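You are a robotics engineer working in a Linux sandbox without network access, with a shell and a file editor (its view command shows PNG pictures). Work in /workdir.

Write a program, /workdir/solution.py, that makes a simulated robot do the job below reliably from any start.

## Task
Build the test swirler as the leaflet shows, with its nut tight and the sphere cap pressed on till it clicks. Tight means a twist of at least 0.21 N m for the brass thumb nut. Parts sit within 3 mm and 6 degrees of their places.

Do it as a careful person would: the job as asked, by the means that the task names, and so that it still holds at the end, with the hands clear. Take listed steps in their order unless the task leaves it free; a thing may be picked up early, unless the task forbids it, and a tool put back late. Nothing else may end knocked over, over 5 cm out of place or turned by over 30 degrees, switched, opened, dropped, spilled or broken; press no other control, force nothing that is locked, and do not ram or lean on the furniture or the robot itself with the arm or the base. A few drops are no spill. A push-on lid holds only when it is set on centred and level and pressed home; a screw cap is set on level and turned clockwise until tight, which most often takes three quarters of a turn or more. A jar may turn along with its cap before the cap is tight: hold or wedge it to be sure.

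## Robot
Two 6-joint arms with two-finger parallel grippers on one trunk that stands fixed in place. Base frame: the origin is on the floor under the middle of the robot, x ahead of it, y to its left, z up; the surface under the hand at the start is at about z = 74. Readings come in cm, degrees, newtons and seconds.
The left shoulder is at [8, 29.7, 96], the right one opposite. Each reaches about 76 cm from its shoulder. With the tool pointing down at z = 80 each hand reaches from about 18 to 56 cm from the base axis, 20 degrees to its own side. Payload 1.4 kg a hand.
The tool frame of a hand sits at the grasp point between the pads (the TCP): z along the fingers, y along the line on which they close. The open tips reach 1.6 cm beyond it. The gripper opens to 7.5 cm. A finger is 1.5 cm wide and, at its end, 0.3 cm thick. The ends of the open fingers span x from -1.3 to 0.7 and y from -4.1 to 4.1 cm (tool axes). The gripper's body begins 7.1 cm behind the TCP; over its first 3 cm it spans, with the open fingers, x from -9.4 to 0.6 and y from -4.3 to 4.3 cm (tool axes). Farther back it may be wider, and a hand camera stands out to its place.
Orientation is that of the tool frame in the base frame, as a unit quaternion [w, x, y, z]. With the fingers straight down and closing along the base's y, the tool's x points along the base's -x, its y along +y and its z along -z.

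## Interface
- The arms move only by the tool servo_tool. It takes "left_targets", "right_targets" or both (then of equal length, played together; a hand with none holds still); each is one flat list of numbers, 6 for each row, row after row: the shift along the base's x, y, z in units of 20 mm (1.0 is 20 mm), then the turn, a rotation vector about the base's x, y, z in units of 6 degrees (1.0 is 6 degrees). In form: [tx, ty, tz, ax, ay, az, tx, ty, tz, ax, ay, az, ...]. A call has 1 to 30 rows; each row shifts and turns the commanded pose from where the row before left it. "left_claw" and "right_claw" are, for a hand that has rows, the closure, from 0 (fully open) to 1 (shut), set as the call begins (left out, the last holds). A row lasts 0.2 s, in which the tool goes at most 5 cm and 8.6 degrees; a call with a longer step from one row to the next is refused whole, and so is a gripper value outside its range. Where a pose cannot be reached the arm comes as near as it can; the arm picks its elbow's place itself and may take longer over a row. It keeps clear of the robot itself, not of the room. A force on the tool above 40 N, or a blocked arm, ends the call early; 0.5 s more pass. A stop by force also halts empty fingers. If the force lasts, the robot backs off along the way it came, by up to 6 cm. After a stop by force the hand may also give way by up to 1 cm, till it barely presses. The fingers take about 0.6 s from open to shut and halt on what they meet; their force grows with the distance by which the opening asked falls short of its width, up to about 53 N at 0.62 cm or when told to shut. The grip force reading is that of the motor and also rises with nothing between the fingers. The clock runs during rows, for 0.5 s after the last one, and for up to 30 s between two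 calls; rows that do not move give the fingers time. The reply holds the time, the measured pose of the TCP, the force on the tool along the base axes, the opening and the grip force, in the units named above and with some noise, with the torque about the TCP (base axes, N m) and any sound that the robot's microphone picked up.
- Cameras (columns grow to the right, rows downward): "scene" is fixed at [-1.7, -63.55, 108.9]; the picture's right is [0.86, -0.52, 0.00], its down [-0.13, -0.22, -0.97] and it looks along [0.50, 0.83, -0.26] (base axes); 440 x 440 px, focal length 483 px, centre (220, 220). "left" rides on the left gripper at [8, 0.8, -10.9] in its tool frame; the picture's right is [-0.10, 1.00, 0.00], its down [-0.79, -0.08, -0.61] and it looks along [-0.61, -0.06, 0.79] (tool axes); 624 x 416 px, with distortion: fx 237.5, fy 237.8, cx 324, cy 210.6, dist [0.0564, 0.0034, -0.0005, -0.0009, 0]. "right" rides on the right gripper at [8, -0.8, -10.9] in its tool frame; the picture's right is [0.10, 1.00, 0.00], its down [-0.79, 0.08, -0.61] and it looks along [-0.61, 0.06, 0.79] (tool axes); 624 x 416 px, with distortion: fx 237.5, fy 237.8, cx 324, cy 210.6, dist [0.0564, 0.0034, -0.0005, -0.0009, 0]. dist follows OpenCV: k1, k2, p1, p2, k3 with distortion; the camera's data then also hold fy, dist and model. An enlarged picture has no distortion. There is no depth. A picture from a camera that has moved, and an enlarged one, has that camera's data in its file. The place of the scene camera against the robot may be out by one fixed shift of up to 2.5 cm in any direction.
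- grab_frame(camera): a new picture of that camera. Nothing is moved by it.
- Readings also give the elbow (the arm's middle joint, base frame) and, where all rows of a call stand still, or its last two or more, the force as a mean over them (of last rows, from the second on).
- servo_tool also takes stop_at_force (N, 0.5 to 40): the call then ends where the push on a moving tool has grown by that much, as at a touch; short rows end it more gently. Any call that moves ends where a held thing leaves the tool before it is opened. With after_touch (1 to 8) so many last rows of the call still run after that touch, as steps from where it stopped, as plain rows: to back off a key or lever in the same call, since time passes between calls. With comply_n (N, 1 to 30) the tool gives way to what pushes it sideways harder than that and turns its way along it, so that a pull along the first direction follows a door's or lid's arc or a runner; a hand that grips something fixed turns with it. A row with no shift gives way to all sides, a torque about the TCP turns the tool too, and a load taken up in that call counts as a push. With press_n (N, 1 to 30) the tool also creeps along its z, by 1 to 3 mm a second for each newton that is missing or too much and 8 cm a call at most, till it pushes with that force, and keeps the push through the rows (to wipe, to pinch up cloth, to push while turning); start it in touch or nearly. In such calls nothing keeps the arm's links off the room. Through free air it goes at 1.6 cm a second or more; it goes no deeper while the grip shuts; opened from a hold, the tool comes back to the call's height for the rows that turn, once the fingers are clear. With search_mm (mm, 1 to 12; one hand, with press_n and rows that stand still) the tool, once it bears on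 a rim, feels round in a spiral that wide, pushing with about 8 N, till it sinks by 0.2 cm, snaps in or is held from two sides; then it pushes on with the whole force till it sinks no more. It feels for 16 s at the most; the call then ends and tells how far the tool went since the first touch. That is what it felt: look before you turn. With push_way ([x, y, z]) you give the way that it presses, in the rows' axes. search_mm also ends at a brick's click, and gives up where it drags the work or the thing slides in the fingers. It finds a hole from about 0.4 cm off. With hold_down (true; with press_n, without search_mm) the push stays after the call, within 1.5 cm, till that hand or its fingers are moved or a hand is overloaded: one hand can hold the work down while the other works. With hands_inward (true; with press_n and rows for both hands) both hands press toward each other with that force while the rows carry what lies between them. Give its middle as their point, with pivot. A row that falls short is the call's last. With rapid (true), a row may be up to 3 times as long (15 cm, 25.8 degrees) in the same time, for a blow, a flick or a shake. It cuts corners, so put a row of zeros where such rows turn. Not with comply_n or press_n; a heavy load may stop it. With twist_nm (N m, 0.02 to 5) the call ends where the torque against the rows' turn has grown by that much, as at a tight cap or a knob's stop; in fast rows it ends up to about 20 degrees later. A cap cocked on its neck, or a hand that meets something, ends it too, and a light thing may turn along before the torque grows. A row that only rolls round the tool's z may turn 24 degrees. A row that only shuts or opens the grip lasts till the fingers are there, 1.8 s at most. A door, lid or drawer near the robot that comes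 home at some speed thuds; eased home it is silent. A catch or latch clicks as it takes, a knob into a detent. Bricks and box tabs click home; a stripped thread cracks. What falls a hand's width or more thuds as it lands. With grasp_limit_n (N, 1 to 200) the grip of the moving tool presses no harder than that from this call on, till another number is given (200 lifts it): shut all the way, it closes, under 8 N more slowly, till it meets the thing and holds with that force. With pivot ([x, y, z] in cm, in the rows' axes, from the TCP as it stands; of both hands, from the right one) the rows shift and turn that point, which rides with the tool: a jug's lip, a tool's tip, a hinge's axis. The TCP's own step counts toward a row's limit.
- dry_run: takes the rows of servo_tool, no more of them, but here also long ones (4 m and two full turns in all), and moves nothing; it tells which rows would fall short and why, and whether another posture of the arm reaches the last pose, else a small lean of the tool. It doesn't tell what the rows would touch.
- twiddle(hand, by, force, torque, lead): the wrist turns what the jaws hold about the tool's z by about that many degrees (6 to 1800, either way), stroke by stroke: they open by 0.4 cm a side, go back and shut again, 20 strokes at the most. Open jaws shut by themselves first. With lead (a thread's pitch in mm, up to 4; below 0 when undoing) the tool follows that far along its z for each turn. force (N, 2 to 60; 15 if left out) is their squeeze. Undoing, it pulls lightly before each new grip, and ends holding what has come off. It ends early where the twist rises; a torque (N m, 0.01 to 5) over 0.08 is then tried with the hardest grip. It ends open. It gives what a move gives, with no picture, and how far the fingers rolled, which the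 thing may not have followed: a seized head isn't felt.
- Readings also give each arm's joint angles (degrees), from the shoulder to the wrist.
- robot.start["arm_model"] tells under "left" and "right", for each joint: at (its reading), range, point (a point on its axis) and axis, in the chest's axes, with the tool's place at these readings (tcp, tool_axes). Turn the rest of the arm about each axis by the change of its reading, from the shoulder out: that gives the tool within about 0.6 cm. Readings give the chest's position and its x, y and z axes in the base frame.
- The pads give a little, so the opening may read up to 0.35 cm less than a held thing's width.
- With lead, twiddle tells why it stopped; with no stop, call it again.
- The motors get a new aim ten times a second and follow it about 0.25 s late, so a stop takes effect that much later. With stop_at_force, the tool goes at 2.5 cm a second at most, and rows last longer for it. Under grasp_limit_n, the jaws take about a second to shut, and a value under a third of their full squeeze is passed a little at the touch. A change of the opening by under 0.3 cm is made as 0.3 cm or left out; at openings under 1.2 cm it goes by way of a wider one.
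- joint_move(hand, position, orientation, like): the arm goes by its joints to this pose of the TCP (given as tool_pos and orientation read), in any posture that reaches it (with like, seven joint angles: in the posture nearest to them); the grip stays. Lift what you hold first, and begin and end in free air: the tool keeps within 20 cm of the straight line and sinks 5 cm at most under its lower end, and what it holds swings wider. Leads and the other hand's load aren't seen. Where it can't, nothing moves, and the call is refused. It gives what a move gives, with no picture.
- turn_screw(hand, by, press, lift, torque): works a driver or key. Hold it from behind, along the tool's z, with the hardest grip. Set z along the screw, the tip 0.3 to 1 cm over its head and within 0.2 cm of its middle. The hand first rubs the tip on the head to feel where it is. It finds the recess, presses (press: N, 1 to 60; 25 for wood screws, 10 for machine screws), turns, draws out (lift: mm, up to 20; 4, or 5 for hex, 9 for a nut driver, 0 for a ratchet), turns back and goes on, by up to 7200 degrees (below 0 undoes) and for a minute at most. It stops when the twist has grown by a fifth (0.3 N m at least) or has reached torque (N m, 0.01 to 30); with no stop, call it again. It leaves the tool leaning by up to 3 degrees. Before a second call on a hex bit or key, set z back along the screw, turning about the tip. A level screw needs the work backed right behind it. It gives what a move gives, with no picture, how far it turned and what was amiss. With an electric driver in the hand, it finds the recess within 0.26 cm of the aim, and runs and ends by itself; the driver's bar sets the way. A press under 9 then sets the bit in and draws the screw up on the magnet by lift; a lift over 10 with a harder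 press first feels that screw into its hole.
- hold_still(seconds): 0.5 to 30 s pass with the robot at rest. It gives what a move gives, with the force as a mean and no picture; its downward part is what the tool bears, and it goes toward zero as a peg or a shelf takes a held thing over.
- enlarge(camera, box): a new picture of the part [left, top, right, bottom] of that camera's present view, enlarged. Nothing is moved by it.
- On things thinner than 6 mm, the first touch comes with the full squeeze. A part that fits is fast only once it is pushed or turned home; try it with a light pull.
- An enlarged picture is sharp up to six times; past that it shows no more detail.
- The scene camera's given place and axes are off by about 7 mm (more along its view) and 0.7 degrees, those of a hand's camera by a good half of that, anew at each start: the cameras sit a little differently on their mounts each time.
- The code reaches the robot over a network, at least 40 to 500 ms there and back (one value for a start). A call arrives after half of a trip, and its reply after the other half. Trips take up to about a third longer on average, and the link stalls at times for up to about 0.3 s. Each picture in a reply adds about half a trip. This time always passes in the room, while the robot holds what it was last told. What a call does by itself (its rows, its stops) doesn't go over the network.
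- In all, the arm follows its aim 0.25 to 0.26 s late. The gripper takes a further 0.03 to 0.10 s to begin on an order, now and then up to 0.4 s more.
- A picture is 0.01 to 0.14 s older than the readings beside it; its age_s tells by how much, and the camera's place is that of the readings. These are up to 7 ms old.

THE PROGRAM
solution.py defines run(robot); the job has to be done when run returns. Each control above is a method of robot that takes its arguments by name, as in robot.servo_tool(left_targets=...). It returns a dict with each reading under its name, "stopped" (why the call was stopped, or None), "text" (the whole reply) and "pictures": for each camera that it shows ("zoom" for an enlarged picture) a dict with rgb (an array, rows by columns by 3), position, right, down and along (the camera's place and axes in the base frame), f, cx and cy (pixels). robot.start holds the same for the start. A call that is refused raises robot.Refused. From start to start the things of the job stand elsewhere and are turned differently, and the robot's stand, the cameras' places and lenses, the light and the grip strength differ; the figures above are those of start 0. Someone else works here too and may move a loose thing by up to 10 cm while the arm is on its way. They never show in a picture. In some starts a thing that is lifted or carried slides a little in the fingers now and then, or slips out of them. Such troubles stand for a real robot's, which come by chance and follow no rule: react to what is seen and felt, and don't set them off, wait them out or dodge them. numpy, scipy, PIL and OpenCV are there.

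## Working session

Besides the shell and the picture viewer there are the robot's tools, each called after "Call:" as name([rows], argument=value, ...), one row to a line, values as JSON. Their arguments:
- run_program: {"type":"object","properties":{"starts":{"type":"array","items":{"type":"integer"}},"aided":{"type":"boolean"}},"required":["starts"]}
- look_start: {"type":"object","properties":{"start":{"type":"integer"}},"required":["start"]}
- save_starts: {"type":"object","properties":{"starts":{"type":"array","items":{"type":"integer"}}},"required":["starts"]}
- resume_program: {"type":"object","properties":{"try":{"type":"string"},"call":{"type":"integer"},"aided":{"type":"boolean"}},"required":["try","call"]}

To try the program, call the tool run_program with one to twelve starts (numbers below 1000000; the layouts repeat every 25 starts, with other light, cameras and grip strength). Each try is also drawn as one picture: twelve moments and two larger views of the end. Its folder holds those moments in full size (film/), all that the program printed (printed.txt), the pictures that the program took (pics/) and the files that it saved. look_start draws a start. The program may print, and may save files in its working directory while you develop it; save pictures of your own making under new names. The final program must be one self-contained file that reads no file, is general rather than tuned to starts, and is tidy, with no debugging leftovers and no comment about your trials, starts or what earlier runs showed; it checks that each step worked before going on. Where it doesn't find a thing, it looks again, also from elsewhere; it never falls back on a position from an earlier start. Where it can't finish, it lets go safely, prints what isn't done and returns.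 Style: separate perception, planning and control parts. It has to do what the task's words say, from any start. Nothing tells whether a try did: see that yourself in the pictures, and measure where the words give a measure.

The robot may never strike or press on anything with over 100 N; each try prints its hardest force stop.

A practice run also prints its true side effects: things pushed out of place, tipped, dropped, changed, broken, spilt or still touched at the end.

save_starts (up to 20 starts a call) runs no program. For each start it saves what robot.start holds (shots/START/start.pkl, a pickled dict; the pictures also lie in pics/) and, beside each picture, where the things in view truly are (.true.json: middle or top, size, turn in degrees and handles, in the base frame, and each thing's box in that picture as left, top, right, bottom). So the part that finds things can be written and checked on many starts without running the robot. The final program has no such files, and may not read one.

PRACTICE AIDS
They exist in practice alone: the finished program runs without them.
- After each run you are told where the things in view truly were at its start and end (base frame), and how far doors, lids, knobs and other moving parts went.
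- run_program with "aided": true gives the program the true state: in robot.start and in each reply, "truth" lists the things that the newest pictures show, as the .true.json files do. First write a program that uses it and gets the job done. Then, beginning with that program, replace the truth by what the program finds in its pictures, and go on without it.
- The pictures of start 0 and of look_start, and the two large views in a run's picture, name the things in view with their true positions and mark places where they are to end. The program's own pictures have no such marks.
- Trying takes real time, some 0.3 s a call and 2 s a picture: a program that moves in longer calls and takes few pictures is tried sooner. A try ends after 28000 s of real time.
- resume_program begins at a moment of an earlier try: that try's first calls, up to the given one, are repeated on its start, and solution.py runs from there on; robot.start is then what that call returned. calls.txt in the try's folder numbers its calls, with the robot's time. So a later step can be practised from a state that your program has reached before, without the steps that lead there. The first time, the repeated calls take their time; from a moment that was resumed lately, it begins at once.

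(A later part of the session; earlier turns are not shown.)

```bash
cd /workdir && cat src/k_plan.py
```

```text
# =============================================================================
# Planning: clearance, routes, and how to take a part from one place to another
# =============================================================================

def straight(A, B, stride=2.0):
    """Poses along the straight line from A to B, without A."""
    step = difference(A, B)
    count = int(np.ceil(max(norm(step[:3]) / stride, norm(step[3:]) / 7, 1e-6)))
    return [moved(A, step * k / count) for k in range(1, count + 1)]


def points_of(things, frame):
    """Points on the surfaces of some things, in the given frame."""
    return np.vstack([np.zeros((0, 3))] + [apply(inv(frame) @ thing.pose, thing.kind.points) for thing in things])


def room_beside(spots, things):
    """From each spot to the nearest outline of some things, as seen from above."""
    return cKDTree(points_of(things, np.eye(4))[:, :2]).query(spots[..., :2])[0]


class World:
    """The kit's things and their surroundings, as obstacles."""

    FAR = 3.0

    def __init__(self):
        self.things = [Thing(kind) for kind in (PLATE, RACK, HUB, SHROUD, PLUG, COLLAR, NUT, CAP)]
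        self.plate, self.rack = self.things[:2]
        for slot in RACK_SLOTS:
            self.things.append(Thing(VANE))
            self.things[-1].put(self.rack.pose @ slot @ SUNK, self.rack)
        self.surroundings = Surroundings()
        self.leeway = 0.0  # how much of the safe margin to the surroundings is given up

    def all(self, kind):
        return [thing for thing in self.things if thing.kind is kind]

    def missing(self):
        return [thing for thing in self.things if thing.missing]

    def carried_by(self, host):
        """All that goes where the host goes."""
        direct = [thing for thing in self.things if thing.host is host]
        return direct + [other for thing in direct for other in self.carried_by(thing)]

    def vacant(self, host, kind):
        """The seats of the plate or the slots of the rack that are free for this kind, in the host's frame."""
        places = kind.seats if host is self.plate else [slot @ SUNK for slot in RACK_SLOTS if kind is VANE]
        filled = [apply(thing.local, kind.middle) for thing in self.all(kind) if thing.host is host]
        return [place for place in places
                if all(norm(apply(place, kind.middle) - middle) > 1.2 for middle in filled)]

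    def homes(self, thing):
        """The hosts and poses in which a missing thing may sit; the cap sits only where it has clicked."""
        homes = [(thing.last_host, thing.trail[0])] if isinstance(thing.last_host, Thing) else []
        return homes + [(host, host.pose @ place) for host in (self.plate, self.rack)
                        for place in self.vacant(host, thing.kind) if thing.kind is not CAP]

    def lodge(self, thing, place):
        """Enters a thing that has been found, in a host if it sits in one."""
        home = [(T, host) for host, T in self.homes(thing) if thing.kind.apart(T, place) < 0.5]
        thing.put(*(home[0] if home else [thing.kind.settled(place)]))

    @contextmanager
    def supposing(self, thing, place):
        """Lets a thing be somewhere else for a while."""
        before = thing.host, thing.local
        thing.put(place)
        try:
            yield
        finally:
            thing.host, thing.local = before

    def loose(self, without=()):
        return [thing for thing in self.things if thing.host is None and thing not in without]

    def room_on_table(self, spots, without):
        """From each spot to the nearest outline of a thing or of the free table."""
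        return np.minimum(room_beside(spots, self.loose(without)), self.surroundings.room_on_table(spots))

    def unclaimed(self, spot):
        """Whether nothing that is known stands at a spot on the table."""
        return (self.surroundings.may_hold(spot)
                and all(thing.kind.shape.distance(apply(inv(thing.pose), spot + 0.5 * UP)) > 0
                        and norm((thing.middle - spot)[:2]) > 0.7 * thing.kind.radius
                        for thing in self.things if thing.host is None))

    def distance(self, points, without=()):
        """From each point to the nearest thing, up to FAR."""
        flat = points.reshape(-1, 3)
        low, high = flat.min(0), flat.max(0)
        nearest = np.minimum(self.surroundings.distance(flat) + self.leeway, self.FAR)
        for thing in self.things:
            if thing in without:
                continue
            middle, reach = thing.middle, thing.kind.reach + self.FAR
            if norm(np.clip(middle, low, high) - middle) < reach:
                near = np.flatnonzero(((flat - middle) ** 2).sum(1) < reach ** 2)
                found = thing.kind.shape.distance(apply(inv(thing.pose), flat[near]))
                nearest[near] = np.minimum(nearest[near], found)
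        return nearest.reshape(points.shape[:-1])

    def clearance(self, tools, points, margins=0.0, without=()):
        """For each tool pose: the room between its points and the things, and the table."""
        tools = np.asarray(tools)
        spread = points @ tools[:, :3, :3].transpose(0, 2, 1) + tools[:, None, :3, 3]
        return ((self.distance(spread, without) - margins).min(1),
                (spread[..., 2] - TABLE - margins).min(1))


Transfer = namedtuple('Transfer', 'cost hand thing grip opening key')


class Target:
    """Places for a part, in a host's frame or else on the table; travel is the guided way into them."""

    def __init__(self, kind, host, places, spinning=True):
        self.host, self.spinning, self.travel = host, spinning, kind.travel if host else 0
        self.places = np.reshape([place @ S for place in places for S in kind.symmetries[:None if spinning else 1]],
                                 (-1, 4, 4))
        self.costs = {}  # of placing, as far as they are worked out, by hand and grip

    @property
    def poses(self):
        return self.host.pose @ self.places if self.host else self.places


def grip_on(arm, thing):
    return Grip(inv(thing.local), arm.gap, 0)


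class Planner:
    JOINT_ROOM = 3.0
    ROOM = 1.5  # kept round the hand on its way
    APPROACH = 3.5  # the hand comes straight down from this high
    HOVER = 1.5  # a part is lined up this high over the mouth of its seat
    OPENING, TIGHT_OPENING, LETTING_GO = 1.4, 0.8, 0.8  # the gap beyond a part's width
    HAND_COSTS = {'left': 0.0, 'right': 0.5}
    HAND_HULL = hull_of(hand_points(0.5))
    AT_HOME = box((-13, 30), (-9, 9), (-40, 3))  # the space that a waiting arm takes, in its tool's frame

    def __init__(self, world, calibration):
        self.world, self.calibration = world, calibration
        self.random = np.random.default_rng(0)
        self.setbacks = Counter()  # of the transfers that have gone wrong, by their keys

    def joint_room(self, hand, tools):
        return self.calibration.chains[hand].margin(self.calibration.joints(hand, tools))

    def home(self, hand, aside=30):
        """Where an arm waits; the right one, which does less of the work, swings aside."""
        swing = turn(z=-aside if hand == 'right' else 0)
        return shift(*self.calibration.chains[hand].base) @ swing @ shift(19, 0, 98) @ POINTING_DOWN

    def room_to_other_arm(self, hand, tools, points):
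        back = inv(self.home(other_hand(hand))) @ np.asarray(tools)
        return self.AT_HOME.distance(points @ back[:, :3, :3].transpose(0, 2, 1) + back[:, None, :3, 3]).min(1)

    def room(self, hand, tools, points, margins, without=()):
        """For each tool pose: how far its points are from all else, the other arm at home included."""
        return np.min([self.room_to_other_arm(hand, tools, points),
                       *self.world.clearance(tools, points, margins, without)], 0)

    def viewpoints(self, hand, target, points, margins, without=()):
        """Free poses, drawn by chance, from which the hand's camera sees a point; the nearest first."""
        eyes = self.random.uniform((18, -36, 98), (56, 36, 113), (2500, 3))
        eyes = eyes[np.argsort(norm(eyes - target, axis=1))[:700]]
        ahead = heading(target[:2] - self.calibration.chains[hand].base)
        tools = np.array([aimed(eye, target, ahead + self.random.uniform(-100, 100)) for eye in eyes])
        tools = tools[self.joint_room(hand, tools) > 8]
        tools = tools[(tools[:, 2] @ np.c_[points, np.ones(len(points))].T).min(1) > AIRSPACE[2] + 2]
        if len(tools) == 0:
            return tools
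        return tools[self.room(hand, tools, points[::2], margins[::2], without) > 1]

    def varied(self, hand, tools, count):
        """Some of the poses, with joint angles as unlike as can be; a middling one first."""
        q = self.calibration.joints(hand, tools) / [1, 1, 1, 1, 1, 3]
        chosen = [np.argmin(norm(q - q.mean(0), axis=1))]
        while len(chosen) < count:
            chosen.append(np.argmax(norm(q[:, None] - q[chosen], axis=2).min(1)))
        return tools[chosen[:1] + sorted(chosen[1:], key=lambda i: q[i, 5])]

    def spread(self, hand, tools, spot, count):
        """Some of the poses, from which a spot is seen from sides as unlike as can be; the first one first."""
        sights, chosen = unit((tools @ self.calibration.mount(hand))[:, :3, 3] - spot), [0]
        while len(chosen) < count:
            chosen.append(np.argmax(norm(sights[:, None] - sights[chosen], axis=2).min(1)))
        return tools[chosen]

    def stroke(self, hand, tool, gap, without):
        """The longest free clockwise turn of an upright tool: its first and last angle from the given pose."""
        angles = np.arange(360, -361, -4)
        tools = np.array([tool @ turn(z=-angle) for angle in angles])
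        free = ((self.joint_room(hand, tools) > self.JOINT_ROOM)
                & (self.joint_room(hand, raised(tools, self.APPROACH)) > 0)
                & (self.room(hand, tools, hand_points(gap), HAND_MARGINS, without) > 0.1))
        runs = label(free)[0]
        if not runs.any():
            return None
        longest = angles[runs == np.bincount(runs[free]).argmax()]
        return longest[0], longest[-1]

    def posture_costs(self, hand, tools, rise):
        """How awkward each tool pose is; infinite if it, or the way up from it, is out of reach."""
        room = np.minimum(self.joint_room(hand, tools), self.joint_room(hand, raised(tools, rise)))
        roll = np.nan_to_num(self.calibration.joints(hand, tools)[..., 5])
        slant = np.degrees(np.arccos(np.clip(-tools[..., 2, 2], -1, 1)))
        cost = (slant / 50 + (np.maximum(slant - 45, 0) / 25) ** 2 + 3 * abs(tools[..., 2, 1])
                + np.maximum(15 - room, 0) / 12 + abs(roll) / 300)
        return np.where((room > self.JOINT_ROOM) & (lowest_point(tools, self.HAND_HULL) > TABLE - 0.4), cost, np.inf)

    def way_out(self, thing):
        """How far a part is lifted straight up when it is taken; off the rod, if it is on it."""
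        plate = self.world.plate
        on_rod = thing is not plate and norm((thing.middle - plate.middle)[:2]) < thing.kind.radius / 2
        return max(self.APPROACH, on_rod * (TABLE + ROD_TOP + self.HOVER - lowest_point(thing.pose, thing.kind.points)))

    def sidestep(self, thing):
        """The shift that draws a part out from under the shroud; none if it doesn't lie there."""
        shroud = self.world.all(SHROUD)[0]
        under = shroud.host is self.world.plate and thing.kind in ORDER and thing.middle[2] < shroud.pose[2, 3]
        overlap = SHROUD.radius + 0.5 - room_beside(shroud.middle, [thing])
        return unit((thing.middle - shroud.middle) * [1, 1, 0]) * max(overlap, 0) * under

    def best_pose(self, hand, tools, rise, gap, without, least=0.08):
        """The cost and index of the best of some tool poses, to be left straight upward."""
        costs, best = self.posture_costs(hand, tools, rise), (np.inf, None)
        heights = np.linspace(0, rise, 2 + int(rise / 3))
        for i in np.argsort(costs):
            if costs[i] >= best[0]:
                break
            way = [raised(tools[i], h) for h in heights]
            things, table = self.world.clearance(way, hand_points(gap), HAND_MARGINS, without)
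            if (min(things.min(), table.min()) > least
                    and self.room_to_other_arm(hand, way, PALM_POINTS).min() > self.ROOM):
                best = min(best, (costs[i] + 1.5 * max(0, 1 - things.min()) ** 2, i), key=lambda b: b[0])
        return best

    def placing(self, hand, thing, grip, target, least=0.08):
        """The cost of the best place in the target for a part held so, and that place."""
        cost, i = self.best_pose(hand, target.poses @ grip.pose, target.travel + self.HOVER,
                                 grip.width + self.LETTING_GO, [thing] + self.world.carried_by(thing), least)
        return cost, None if i is None else target.places[i]

    def placing_cost(self, hand, thing, grip, target):
        name = hand, grip.pose.tobytes()
        if name not in target.costs:
            target.costs[name] = self.placing(hand, thing, grip, target)[0]
        return target.costs[name]

    def options(self, things, target):
        """Each hand, thing and grip that might serve: the least that it can cost, first, and its fixed part."""
        kind, bounds = things[0].kind, {}
        for thing, hand in itertools.product(things, HANDS):
            grips, spins = kind.grips_at(thing.pose), kind.symmetries
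            if not target.spinning:
                grips, spins = [grip._replace(pose=S @ grip.pose) for grip in grips for S in spins], spins[:1]
            tools = thing.pose @ spins @ np.reshape([grip.pose for grip in grips], (-1, 1, 4, 4))
            for grip, taking in zip(grips, self.posture_costs(hand, tools, self.way_out(thing)).min(1)):
                if taking < np.inf:
                    name, key = (hand, grip.pose.tobytes()), (hand, thing, grip.width, round(lean(grip.pose)))
                    if name not in bounds:
                        bounds[name] = self.posture_costs(
                            hand, target.poses @ grip.pose, target.travel + self.HOVER).min(initial=np.inf)
                    fixed = grip.cost + self.HAND_COSTS[hand] + self.setbacks[key]
                    yield fixed + taking + bounds[name], fixed, grip, spins, key

    def transfer(self, things, target, below=np.inf):
        """The best way to take one of the things into the target in one grip; None if none costs below this."""
        best = None
        for least, fixed, grip, spins, key in sorted(self.options(things, target), key=lambda option: option[0]):
            hand, thing = key[:2]
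            if least >= below:
                break
            for opening in (self.OPENING, self.TIGHT_OPENING):
                cost = fixed + self.placing_cost(hand, thing, grip, target) + 2 * (self.OPENING - opening)
                if cost < below:
                    taking, i = self.best_pose(hand, thing.pose @ spins @ grip.pose, self.way_out(thing),
                                               grip.width + opening, [thing])
                    if cost + taking < below:
                        below = cost + taking
                        best = Transfer(below, hand, thing, grip._replace(pose=spins[i] @ grip.pose), opening, key)
        return best

    def prospects(self, thing, places, target):
        """For a part that lies alike at each of some places: the least that a transfer into the target costs."""
        costs = np.full(len(places), np.inf)
        for hand, grip in itertools.product(HANDS, thing.kind.grips_at(places[0])):
            fixed = grip.cost + self.HAND_COSTS[hand] + self.placing_cost(hand, thing, grip, target)
            if fixed < np.inf:
                tools = np.array(places)[:, None] @ thing.kind.symmetries @ grip.pose
                costs = np.minimum(costs, fixed + self.posture_costs(hand, tools, self.APPROACH).min(1))
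        return costs

    def peering(self, hand, hover, gap, thing, host):
        """Free poses near hover from which the camera sees the host past the thing in the hand; the best first."""
        offsets = np.array([(0, 0, 0), (0, 0, -1.5)] + [
            turn(z=angle)[:3, :3] @ (away, 0, drop)
            for away in (4, 7, 10, 13, 17) for angle in range(0, 360, 30) for drop in (0, -4, -8)])
        marks = points_of([host] + self.world.carried_by(host), np.eye(4))
        marks = marks[norm((marks - hover[:3, 3])[:, :2], axis=1) < 10][::17]
        covers = Group([(hand_shape(gap), np.eye(4)), (thing.kind.shape, thing.local)])
        points = np.vstack([hand_points(gap), apply(thing.local, thing.kind.points)])
        camera, given = self.calibration.mount(hand), []

        def merit(offset):
            local = apply(inv(shift(*offset) @ hover), marks)
            ahead = apply(inv(camera), local)
            seen = (abs(ahead[:, :2]) < ahead[:, 2:] * [1.1, 0.8]).all(1) & ~covers.hides(camera[:3, 3], local)
            return min(seen.mean(), 0.45) - norm(offset) / 150

        reached = self.joint_room(hand, np.array([shift(*offset) @ hover for offset in offsets])) > 1
        for offset in sorted(offsets[reached], key=merit, reverse=True):
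            tool = shift(*offset) @ hover
            if (all(norm(offset - other) > 5 for other in given)
                    and (not offset[:2].any() or self.room(hand, [tool], points, 0, [thing])[0] > self.ROOM)):
                note('  peering', merit(offset), offset)
                given.append(offset)
                yield tool

    def sweep(self, hand, A, B):
        """Poses on the way from A to B with all joints turning evenly, without A."""
        chain = self.calibration.chains[hand]
        q0, q1 = chain.joints(A), chain.joints(B)
        fine = [chain.forward(q) for q in np.linspace(q0, q1, 5)]
        steps = np.array([difference(a, b) for a, b in zip(fine, fine[1:])])
        count = int(np.ceil(4 * max(norm(steps[:, :3], axis=1).max() / 2.5,
                                    norm(steps[:, 3:], axis=1).max() / 7, 1e-6)))
        return [chain.forward(q) for q in np.linspace(q0, q1, count + 1)[1:-1]] + [B]

    def lifted(self, hand, T, height):
        """T brought to a height, or as near it as the arm gets by drawing in toward its base."""
        inward = np.r_[unit(self.calibration.chains[hand].base - T[:2, 3]), 0]
        shares, backs = np.meshgrid((1, 0.75, 0.5, 0.25, 0), range(16), indexing='ij')
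        options = np.tile(T, (shares.size, 1, 1))
        options[:, :3, 3] += np.outer(backs, inward) + np.outer(shares, UP) * (height - T[2, 3])
        reached = np.flatnonzero(self.joint_room(hand, options) > self.JOINT_ROOM + 1)
        return options[reached[0]] if len(reached) else T

    def ways(self, hand, start, goal, skimming):
        """The corners of ways to try: arches, and detours by a place where the tool changes its height."""
        chain, lifted = self.calibration.chains[hand], partial(self.lifted, hand)
        low, high = start[2, 3], goal[2, 3]
        heights = [(max(low, high) + rise,) * 2 for rise in (0, 2, 4, 7, 10, 13, 16)]
        ways = [[start, lifted(start, first), lifted(goal, last), goal] for first, last in heights]
        ways += [[between(start, goal, share) for share in np.linspace(0, 1, 6)]] * skimming
        heights += [(low + a, high + b) for a, b in itertools.product((0, 2.5, 5), repeat=2)]
        for first, last in heights:
            leave, arrive = lifted(start, first), lifted(goal, last)
            for _ in range(16):
                share = min(self.random.uniform(0, 1.6), 1)
                via = chain.forward((1 - share) * chain.joints(start) + share * chain.joints(goal))
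                via = moved(via, self.random.normal(size=6) * [7, 7, 0, 3, 3, 12])
                ways.append([start, leave, lifted(via, first), lifted(via, last), arrive, goal])
        return [np.array(way) for way in ways if self.joint_room(hand, np.array(way[1:-1])).min() > -15]

    def way_cost(self, corners, loaded):
        """A way's length; with a load, also how far that would fall, the more so near the table's borders."""
        steps = norm([difference(A, B) / [1, 1, 1, 8, 8, 8] for A, B in zip(corners, corners[1:])], axis=1)
        middles = (corners[1:, :3, 3] + corners[:-1, :3, 3]) / 2
        exposure = 1 + 3 * np.exp(-self.world.surroundings.room_on_table(middles) / 8)
        return steps @ (1 + loaded * exposure * ((middles[:, 2] - TABLE) / 7) ** 2)

    def route(self, hand, start, goal, gap, load):
        """Rows for a free way between two poses, slow where it is tight; None if there is none."""
        bodies = [(hand_points(gap), HAND_MARGINS)] + [(points_of(load, start), 0.0)] * bool(load)
        skimming = self.world.plate in load  # the arm can't be trusted to lift that much over anything

        def room(tools):
            rooms = [self.room(hand, tools, *body, load) for body in bodies]
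            if skimming:
                spots = (np.array(tools) @ inv(start) @ self.world.plate.pose)[:, :3, 3]
                rooms.append(room_beside(spots, self.world.loose(load)) - PLATE.radius)
            return np.stack(rooms + [0.35 + 0.3 * self.joint_room(hand, np.array(tools))], 1)

        def lack(tools, found):
            """By how much the room falls short; near the ends, no more is asked than there is at them."""
            away = np.stack([norm(tools[:, :3, 3] - T[:3, 3], axis=1) for T in (start, goal)], 1)[..., None]
            wanted = np.minimum((ends - 0.15 + 0.1 * np.maximum(away - 7, 0)).min(1), self.ROOM)
            return (wanted - found).max() if (found > np.minimum(ends.min(0) - 0.15, 0.3)).all() else np.inf

        ends, best, least = room([start, goal]), None, 1.0
        for corners in sorted(self.ways(hand, start, goal, skimming), key=partial(self.way_cost, loaded=bool(load))):
            if lack(corners[1:-1], room(corners[1:-1])) >= least:
                continue
            tools = [T for A, B in zip(corners, corners[1:]) if norm(difference(A, B)) > 1e-3
                     for T in self.sweep(hand, A, B)] or [goal]
            if lack(np.array(tools[::3]), room(tools[::3])) >= least:
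                continue
            fine = np.array([T for A, B in zip([start] + tools, tools) for T in (between(A, B, 0.5), B)])
            found = room(fine)
            if lack(fine, found) < least:
                tight = minimum_filter1d(found.min(1), 5) < 0.9 * self.ROOM
                best, least = list(fine[tight | (np.arange(len(fine)) % 2 == 1)]), lack(fine, found)
                if least <= 0:
                    break
        note('  route', least, len(best or ()))
        return best


def aimed(eye, target, facing):
    """A tool pose whose camera, at eye, sees the target clear of the fingers."""
    z = unit(np.subtract(target, eye))
    y = unit(np.cross(z, turn(z=facing)[:3, :3] @ [-1, 0, 0]))
    return pose(np.stack([np.cross(y, z), y, z], 1), eye) @ turn(y=16) @ shift(-8, 0, 10.9)
```

```bash
cd /workdir && cat src/l_strategy.py; cat src/e_kit.py
```

```text
# =============================================================================
# Planning: which move comes next
# =============================================================================

Move = namedtuple('Move', 'transfer target')


def on_table(spots, kind, lies, every=30):
    """The poses of a part that lies so at some spots, in all headings."""
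    return [shift(*spot, TABLE) @ turn(z=angle) @ lie for spot in spots
            for lie in lies for angle in ([0] if kind.round(lie) else range(0, 360, every))]


class Strategy:
    EASY = 2.2  # a transfer that costs more is worth a move that prepares it
    GAIN = 0.7  # by how much such a move has to make it cheaper
    SPOTS = np.array(list(itertools.product(np.arange(26.0, 60), np.arange(-26.0, 42))))
    PLAIN_GRIP = VANE.grips[1][0]  # upright, by the faces

    def __init__(self, world, planner):
        self.world, self.planner, self.plate = world, planner, world.plate

    def loose(self, kind):
        return [thing for thing in self.world.all(kind) if thing.host is not self.plate]

    def strays(self):
        return [vane for vane in self.world.all(VANE) if vane.host is None]

    def vacant(self, host, thing):
        """The places of a host that are vacant for a thing, without those that another, fallen vane is near."""
        strays = [vane for vane in self.strays() if vane is not thing]
        return [place for place in self.world.vacant(host, thing.kind) if all(
            norm((host.pose @ place)[:2, 3] - vane.middle[:2]) > self.nearness(vane, vane) for vane in strays)]

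    def places_in(self, host, thing):
        return Target(thing.kind, host, self.vacant(host, thing))

    @staticmethod
    def nearness(thing, other):
        """Within this distance, another part may keep the fingers from a part."""
        return thing.kind.reach + other.kind.radius + 1.5

    def move(self, things, *targets, below=np.inf):
        """The cheapest move of one of the things into one of the targets."""
        best = None
        for target in targets:
            transfer = self.planner.transfer(things, target, below)
            if transfer:
                best, below = Move(transfer, target), transfer.cost
        return best

    def next_move(self, kind):
        """The move that puts a part of this kind on the plate, or that prepares for it."""
        if kind is not VANE:
            thing = self.loose(kind)[0]
            return (self.settle_plate() or self.deliver(thing, self.plate)
                    or self.tip_up(thing) or self.uncover(thing))
        for vane in self.strays():
            move = self.deliver(vane, self.plate, self.world.rack) or self.uncover(vane)
            if move:
                return move
        vanes = [vane for vane in self.loose(VANE) if vane.host]
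        return vanes and (self.settle_plate() or self.prepared(
            self.move(vanes, self.places_in(self.plate, vanes[0])), partial(self.help_vanes, vanes)))

    def prepared(self, direct, prepare):
        """The direct move, unless it is hard and another one can make it easier."""
        cost = direct.transfer.cost if direct else np.inf
        return (cost > self.EASY and prepare(cost - self.GAIN)) or direct

    def deliver(self, thing, *hosts):
        targets = [self.places_in(host, thing) for host in hosts]
        return self.prepared(self.move([thing], *targets), partial(self.relay, thing, targets))

    def relay(self, thing, targets, to_beat):
        """Takes a part to a spot on the table from which a target is easier to reach."""
        kind, spots, options = thing.kind, self.free_spots(thing)[:60], []
        for lie in kind.rests:
            places = on_table(spots, kind, [lie])
            bounds = np.min([self.planner.prospects(thing, places, target) for target in targets], 0)
            options += [(bound, place) for bound, place in zip(bounds, places) if bound < to_beat]
        best, least = None, to_beat + 2.5
        for bound, place in sorted(options, key=lambda option: option[0])[:250]:
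            there = self.move([thing], Target(kind, None, [place]), below=least - bound)
            if there:
                with self.world.supposing(thing, place):
                    onward = self.move([thing], *targets, below=min(to_beat, least - there.transfer.cost))
                if onward:
                    best, least = there, there.transfer.cost + onward.transfer.cost
        return best

    def tip_up(self, thing):
        """Sets a part that has fallen over down at a handy spot, as nearly upright as one grip allows."""
        kind, spots = thing.kind, self.free_spots(thing)[:24:2]
        for angle in range(0, 181, 12):
            move = self.move([thing], Target(kind, None, on_table(spots, kind, [kind.laid(turn(y=angle))])))
            if move:
                return move
        return None

    def uncover(self, thing):
        """Takes away a neighbour of a part that the fingers can't get at."""
        neighbours = [other for other in self.world.things if other is not thing and other.kind in ORDER
                      and norm((other.middle - thing.middle)[:2]) < self.nearness(thing, other)]
        for other in sorted(neighbours, key=lambda other: norm(other.middle - thing.middle)):
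            if other.host is None:
                move = self.set_aside(other, [thing.middle[:2]])
            else:
                hosts = [self.world.rack] + [self.plate] * (other.host is not self.plate)
                move = thing.kind is other.kind and self.move([other], *[self.places_in(host, other) for host in hosts])
            if move:
                return move
        return None

    def free_spots(self, thing, reserved=None):
        """Places on the table with room for a thing and the hand round it, the handiest first."""
        grid = self.SPOTS
        room = self.world.room_on_table(grid, [thing]) - thing.kind.radius
        if reserved is not None:
            room = np.minimum(room, cKDTree(reserved).query(grid)[0] - PLATE.radius - thing.kind.radius - 0.7)
        reach = np.max([norm(grid - chain.base, axis=1) for chain in self.planner.calibration.chains.values()], 0)
        cost = np.maximum(reach - 42, 0) / 5 + np.maximum(5 - room, 0)
        spots = np.zeros((0, 2))
        for i in np.argsort(cost):
            if room[i] > 0.8 and (norm(grid[i] - spots, axis=1) > 4).all():
                spots = np.vstack([spots, grid[i]])
        return spots

    def set_aside(self, thing, reserved):
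        """Takes a part out of the way, well clear of some spots."""
        for spot in self.free_spots(thing, reserved)[:10]:
            move = self.move([thing], Target(thing.kind, None, on_table([spot], thing.kind, thing.kind.rests[:1])))
            if move:
                return move
        return None

    def put_away(self, arm, thing):
        """Where a part that is in the hand can be left; None if there is no such place."""
        kind, spots = thing.kind, [thing.middle[:2]] if thing is self.plate else self.free_spots(thing)[:30]
        targets = [self.places_in(self.world.rack, thing)] + [
            Target(kind, None, on_table([spot], kind, lies)) for lies in (kind.rests, kind.lies) for spot in spots]
        for target in targets:
            if self.planner.placing(arm.hand, thing, grip_on(arm, thing), target)[1] is not None:
                return target
        return None

    def work_costs(self, spots):
        """How bad spots are for the plate, by the left arm's reach and its room to turn above them."""
        reach = norm(spots - self.planner.calibration.chains['left'].base, axis=-1)
        overhead = self.world.surroundings.distance(np.c_[spots, np.full(len(spots), TABLE + 24)])
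        return np.maximum(reach - 42, 0) + np.maximum(32 - reach, 0) + np.maximum(15 - overhead, 0)

    @staticmethod
    def in_lanes(thing, lanes):
        """For each row of spots: whether a thing keeps the plate from being slid along it."""
        gaps = room_beside(lanes, [thing]) - PLATE.radius
        return (gaps.min(1) < np.minimum(gaps[:, 0] - 0.1, 1.2)) | (gaps[:, -1] < 1.2)

    def settle_plate(self):
        """A move toward having the plate at a good spot for the work; None if it is at one."""
        plate, here = self.plate, self.plate.pose[:2, 3]
        now, there = self.work_costs(here[None])[0], self.work_costs(self.SPOTS)
        if now < 2.5:
            return None
        small = self.world.loose([plate, self.world.rack])
        lanes = np.linspace(here, self.SPOTS, 20, axis=1)
        room = self.world.room_on_table(self.SPOTS, [plate] + small) - PLATE.radius
        usable = (there < max(1.5, now - 4)) & (room > 1.2) & ~self.in_lanes(self.world.rack, lanes)
        blocked = np.reshape([self.in_lanes(thing, lanes) for thing in small], (-1, len(lanes)))
        for thing, blocks in zip(small, blocked):
            room = np.where(blocks, room, np.minimum(room, room_beside(self.SPOTS, [thing]) - PLATE.radius))
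        costs = (there + 8 * (there >= 1.5) + 4 * blocked.sum(0) + np.maximum(3 - room, 0)
                 + norm(self.SPOTS - here, axis=1) / 20)
        for i in sorted(np.flatnonzero(usable), key=costs.__getitem__)[:30:3]:
            blockers = list(itertools.compress(small, blocked[:, i]))
            move = (self.set_aside(blockers[0], lanes[i]) if blockers else
                    self.move([plate], Target(PLATE, None, [shift(*self.SPOTS[i], TABLE)])))
            if move:
                return move
        return None

    def plain_cost(self, vane):
        return self.planner.best_pose('left', vane.pose @ VANE.symmetries @ self.PLAIN_GRIP.pose, Planner.APPROACH,
                                      self.PLAIN_GRIP.width + Planner.OPENING, [vane])[0]

    def help_vanes(self, vanes, to_beat):
        """Turns the plate if a vane is handy, else takes a vane to a handier slot of the rack."""
        handiest = min(vanes, key=self.plain_cost)
        if self.plain_cost(handiest) < 1.2:
            return self.turn_plate(vanes, handiest, to_beat)
        rack, options = self.world.rack, []
        for slot in self.vacant(rack, handiest):
            with self.world.supposing(handiest, rack.pose @ slot):
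                options.append((self.plain_cost(handiest), slot))
        handy = [slot for cost, slot in options if cost < min(1.2, min(c for c, _ in options) + 0.2)]
        return self.move(vanes, Target(VANE, rack, handy))

    def turn_plate(self, vanes, vane, to_beat):
        """Turns the plate so that most of its vacant slots are easy to reach."""
        plate, vacant, options = self.plate, self.world.vacant(self.plate, VANE), []
        if any(norm(stray.middle - plate.middle) < PLATE.reach + VANE.reach for stray in self.strays()):
            return None
        for angle in range(-180, 180, 20):
            place = plate.pose @ turn(z=angle)
            with self.world.supposing(plate, place):
                costs = [self.planner.placing('left', vane, self.PLAIN_GRIP, Target(VANE, plate, [seat]))[0]
                         for seat in vacant]
            if min(costs) + self.plain_cost(vane) < min(to_beat, self.EASY):
                options.append((np.minimum(costs, 3).sum() + abs(angle) / 400, place))
        for _, place in sorted(options, key=lambda option: option[0]):
            with self.world.supposing(plate, place):
                helps = self.move(vanes, self.places_in(plate, vane), below=to_beat)
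            move = helps and self.move([plate], Target(PLATE, None, [place], spinning=False))
            if move:
                return move
        return None


# =============================================================================
# The kit: each part's shape, how it can be held, and where it belongs on the plate
# =============================================================================

TABLE = 74.0
AIRSPACE = (63, 39, 88)  # short of this x and y and above this z, the arms move freely
PAD = 1.0  # a part is held this far beyond the TCP, near the fingertips
TILTS = (0, 15, -15, 25, -25, 35, -35, 42, 48, 55)
SPINS = [turn(z=a) for a in range(0, 360, 15)]

Hold = namedtuple('Hold', 'width height cost across', defaults=[0, (0, 1, 0)])  # a place for the pads
Grip = namedtuple('Grip', 'pose width cost')  # pose: the tool's, in the part's frame


class Kind:
    """What all parts of one sort share. A part's frame lies in the middle of its foot."""

    TINTS = {'dark': ['grey'], 'black': ['grey'], 'light': ['grey'], 'shiny': ['grey', 'table', 'blue', 'other']}

    def __init__(self, name, colour, shape, holds=(), seats=(), travel=0.0, spins=SPINS,
                 reversible=False, weight=0.3, lies=(0,), steady=1):
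        """travel: the guided way into the seat.

        lies: the turns, about y or about x and y, with which it can lie on a level top;
        the first few of them are steady enough to be set down in.
        """
        self.name, self.colour, self.tints = name, colour, self.TINTS.get(colour, [colour])
        self.shape, self.points, self.weight = shape, shape.surface(), weight
        self.seats, self.travel, self.turned = seats, travel, spins is SPINS
        self.height = self.points[:, 2].max()
        self.radius = norm(self.points[:, :2], axis=1).max()
        self.middle = UP * self.height / 2
        self.reach = norm(self.points - self.middle, axis=1).max()
        flip = shift(z=self.height) @ turn(y=180)
        self.symmetries = np.array(spins + [S @ flip for S in spins if reversible])
        self.lies = [self.laid(turn(*np.r_[0, angles][-2:])) for angles in lies]
        self.rests = self.lies[:steady]
        self.guises = [(i, S @ turn(z=a)) for i, lie in enumerate(self.lies) for S in self.symmetries
                       for a in (range(0, 15, 3) if self.turned and not self.round(lie) else [0])]
        self.ups = np.array([(self.lies[i] @ S)[2, :3] for i, S in self.guises])
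        self.grips = [list(self._grips(lie, holds)) for lie in self.lies]

    def _grips(self, lie, holds):
        """The grips from above on a part that lies so, with the hand just clear of the table."""
        for hold, side, tilt in itertools.product(holds, (0, 180)[:1 + (lean(lie) % 180 > 1)], TILTS):
            across = lie[:3, :3] @ hold.across
            tool = (shift(*apply(lie, UP * hold.height)) @ turn(z=heading(across) - 90 + side)
                    @ turn(y=-tilt) @ POINTING_DOWN @ shift(z=-PAD))
            hand = hand_points(hold.width + 0.4)
            lift = max(0.12 - (apply(tool, hand)[:, 2] - HAND_MARGINS).min(), 0)
            held = inv(lie) @ raised(tool, lift)
            clear = self.shape.distance(apply(held, hand)) - HAND_MARGINS
            pads = self.shape.distance(apply(held @ shift(y=hold.width / 2), FINGERTIP_POINTS))
            if abs(across[2]) < 0.1 and clear.min() > 0.08 and -0.05 < pads.min() < 0.1:
                yield Grip(held, hold.width, hold.cost + lift)

    def round(self, lie):
        """Whether it looks the same from all sides as it lies so."""
        return self.turned and abs(lie[2, 2]) > 0.999

    def laid(self, T):
        """The pose turned like T with the part's middle over the origin and its lowest point at that height."""
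        return shift(*-apply(T, self.middle)[:2], -lowest_point(T, self.shape.surface(0.3))) @ T

    def off_balance(self, poses):
        """Degrees from each pose to the nearest one in which the part can lie."""
        return np.degrees(np.arccos((poses[..., 2, :3] @ self.ups.T).max(-1).clip(-1, 1)))

    def nearest_lie(self, T):
        """The number of the lie that a pose is nearest to, and the like pose that is turned as that lie is."""
        i, S = self.guises[np.argmax(self.ups @ T[2, :3])]
        return i, T @ inv(S)

    def grips_at(self, T):
        return self.grips[self.nearest_lie(T)[0]] if self.off_balance(T) < 12 else sum(self.grips, [])

    def settled(self, T):
        """A measured pose, made exact if the part lies on the table or on the plate or the rack."""
        i, T = self.nearest_lie(T)
        if self.off_balance(T) > 5:
            return T
        x, y, z = apply(T, self.middle) - apply(self.lies[i], self.middle)
        z = min((TABLE, TABLE + PLATE_TOP, z), key=lambda level: 0.6 if level == z else abs(level - z))
        return shift(x, y, z) @ turn(z=heading((T @ inv(self.lies[i]))[:3, 0])) @ self.lies[i]

    def apart(self, A, B):
        """How far the part's surface in one pose is at the most from that in another."""
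        return abs(self.shape.distance(apply(inv(A) @ B, self.points))).max()


def bored(outside, bore, recess=(), bevel=0.085):
    """A turned part with a chamfered hole right through it, and maybe a recess underneath."""
    foot, top = (recess[-1][1] if recess else 0), outside[-1][1]
    return Turned([*outside, (bore + bevel, top), (bore, top - bevel),
                   (bore, foot + bevel), (bore + bevel, foot), *recess[::-1], outside[0]])


def shoulder(radius, height, bevel=0.06):
    return (radius, height - bevel), (radius - bevel, height)


PLATE_TOP, ROD_TOP, SLOT_DEPTH, SKIRT = 1.4, 13.56, 1.0, 0.6
THREAD_TOP, NUT_HOME, PITCH = 11.25, 10.45, 0.125  # the nut slides down to THREAD_TOP
SLOTS = [turn(z=40 * k) @ shift(4.705, 0, PLATE_TOP) @ turn(z=30) for k in range(9)]
RACK_SLOTS = [shift(x, 3.8 * k, PLATE_TOP) for x in (-3.4, 3.4) for k in range(-2, 3)][:9]
SUNK = shift(z=-SLOT_DEPTH)

PLATE = Kind(
    'back plate', 'dark',
    Drilled(Turned([(0, 0), (7, 0), *shoulder(7, PLATE_TOP, 0.05), (0.4, PLATE_TOP),
                    *shoulder(0.4, ROD_TOP, 0.1), (0, ROD_TOP)], unmarked=(4,)),
            Slots(SLOTS, 3.655, 0.55, 0.1)),
    holds=[Hold(0.8, 8.8), Hold(0.8, 10.5, 0.3), Hold(0.8, 11.6, 0.6), Hold(0.8, 12.9, 0.9)], weight=13.3)
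RACK = Kind(
    'rack', 'blue',
    Drilled(box((-6.73, 6.73), (-9.43, 9.43), (0, PLATE_TOP)), Slots(RACK_SLOTS, 3.72, 0.6, 0.1)),
    spins=[turn()])
HUB = Kind(
    'hub', 'red',
    bored([(2.2, 0), *shoulder(2.2, 0.4), (1.5, 0.4), *shoulder(1.5, 1), (1, 1), *shoulder(1, 5.4)], 0.435),
    holds=[Hold(2.0, 4.7), Hold(2.0, 5.2, 0.5), Hold(2.0, 4.0), Hold(4.4, 0.2, 2)],
    seats=[shift(z=PLATE_TOP)], travel=ROD_TOP - PLATE_TOP, lies=(0, 103.6, 180))
VANE = Kind(
    'vane', 'shiny', blade(3.58, 0.5, 4.17, 0.135, 0.09),
    holds=[Hold(0.5, 2.8), Hold(0.5, 3.5, 0.4), Hold(3.6, 2.8, 0, (1, 0, 0)), Hold(3.6, 3.5, 0.4, (1, 0, 0)),
           Hold(4.2, 2.1, 0.3, (0, 0, 1))],
    seats=[slot @ SUNK for slot in SLOTS], travel=SLOT_DEPTH,
    spins=[turn(), turn(z=180)], reversible=True, lies=((90, 0), 0, 90))
SHROUD = Kind(
    'shroud', 'light',
    bored([(6.85, 0), (6.85, 0.64), *shoulder(6.85, 0.98), (2.6, 0.98), *shoulder(2.6, 4)], 2.085,
          recess=[(6.5, 0), (6.5, SKIRT)]),
    holds=[Hold(5.2, 2.4), Hold(5.2, 3.2, 0.3)],
    seats=[shift(z=4.0)], travel=ROD_TOP - 4.0, weight=2.4, lies=(0, 180))
PLUG = Kind(
    'neck plug', 'blue',
    bored([(2, 0), (2, 0.65), (2.6, 0.65), *shoulder(2.6, 1.09), (1.1, 1.09), *shoulder(1.1, 2.3)], 0.45),
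    holds=[Hold(2.2, 1.9), Hold(2.2, 2.15, 0.3), Hold(5.2, 0.87, 1.5)],
    seats=[shift(z=7.35)], travel=ROD_TOP - 7.35, lies=(0, 141, 180))
COLLAR = Kind(
    'collar', 'black', bored([(1.04, 0), (1.1, 0.06), *shoulder(1.1, 0.8)], 0.435),
    holds=[Hold(2.2, 0.77), Hold(2.2, 1.0, 0.3)],
    seats=[shift(z=9.65)], travel=ROD_TOP - 9.65, reversible=True, lies=(0, 90))
NUT = Kind(
    'nut', 'brass', bored([(0.8, 0), (0.8, 0.39), (1.43, 0.39), (1.43, 1.5)], 0.425),
    holds=[Hold(2.95, 0.95), Hold(2.95, 1.2, 0.3)],
    seats=[shift(z=THREAD_TOP)], travel=ROD_TOP - THREAD_TOP, lies=(0, 90, 180))
CAP = Kind(
    'sphere cap', 'light',
    Group([(Turned([(0.505, 0), (0.84, 0), (0.9, 0.06), (0.9, 0.9), *shoulder(0.9, 1.18), (0, 1.18),
                    (0, 0.9), (0.42, 0.9), (0.42, 0.085)]), np.eye(4)), (Ball(1.0), shift(z=2.2))]),
    holds=[Hold(1.8, 0.65), Hold(2.0, 2.2, 0.4), Hold(3.26, 1.6, 1.0, (0, 0, 1))],
    seats=[shift(z=ROD_TOP - 0.9)], travel=0.9, lies=(87.4, 0), steady=2)

ORDER = (HUB, VANE, SHROUD, PLUG, COLLAR, NUT, CAP)  # as on the leaflet


class Thing:
    """One part, and where it is believed to be: lying loose, or in a host that carries it."""

    NOWHERE = shift(x=-1e3)

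    def __init__(self, kind):
        self.kind, self.host, self.local = kind, None, self.NOWHERE
        self.last_host = None
        self.trail = []  # the poses from which it has gone missing since it was last taken; the latest first
        self.aim_off = np.zeros(3)  # makes up for where it has missed its seat

    def lose(self):
        """Takes it out of the world, and remembers where it was last."""
        if not self.missing:
            self.last_host = self.host
            self.trail.insert(0, self.pose)
        self.put(self.NOWHERE)

    def unseat(self, place, seat):
        """Lets it count as loose at a place beside the middle of its seat, and has it aimed better next time."""
        self.put(place)
        self.aim_off = 0.4 * (self.aim_off + (seat - self.middle) * [1, 1, 0])

    @property
    def missing(self):
        return self.local is self.NOWHERE

    def put(self, place, host=None):
        self.host, self.local = host, place if host is None else inv(host.pose) @ place

    @property
    def pose(self):
        return self.local if self.host is None else self.host.pose @ self.local

    @property
    def middle(self):
        return apply(self.pose, self.kind.middle)
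```

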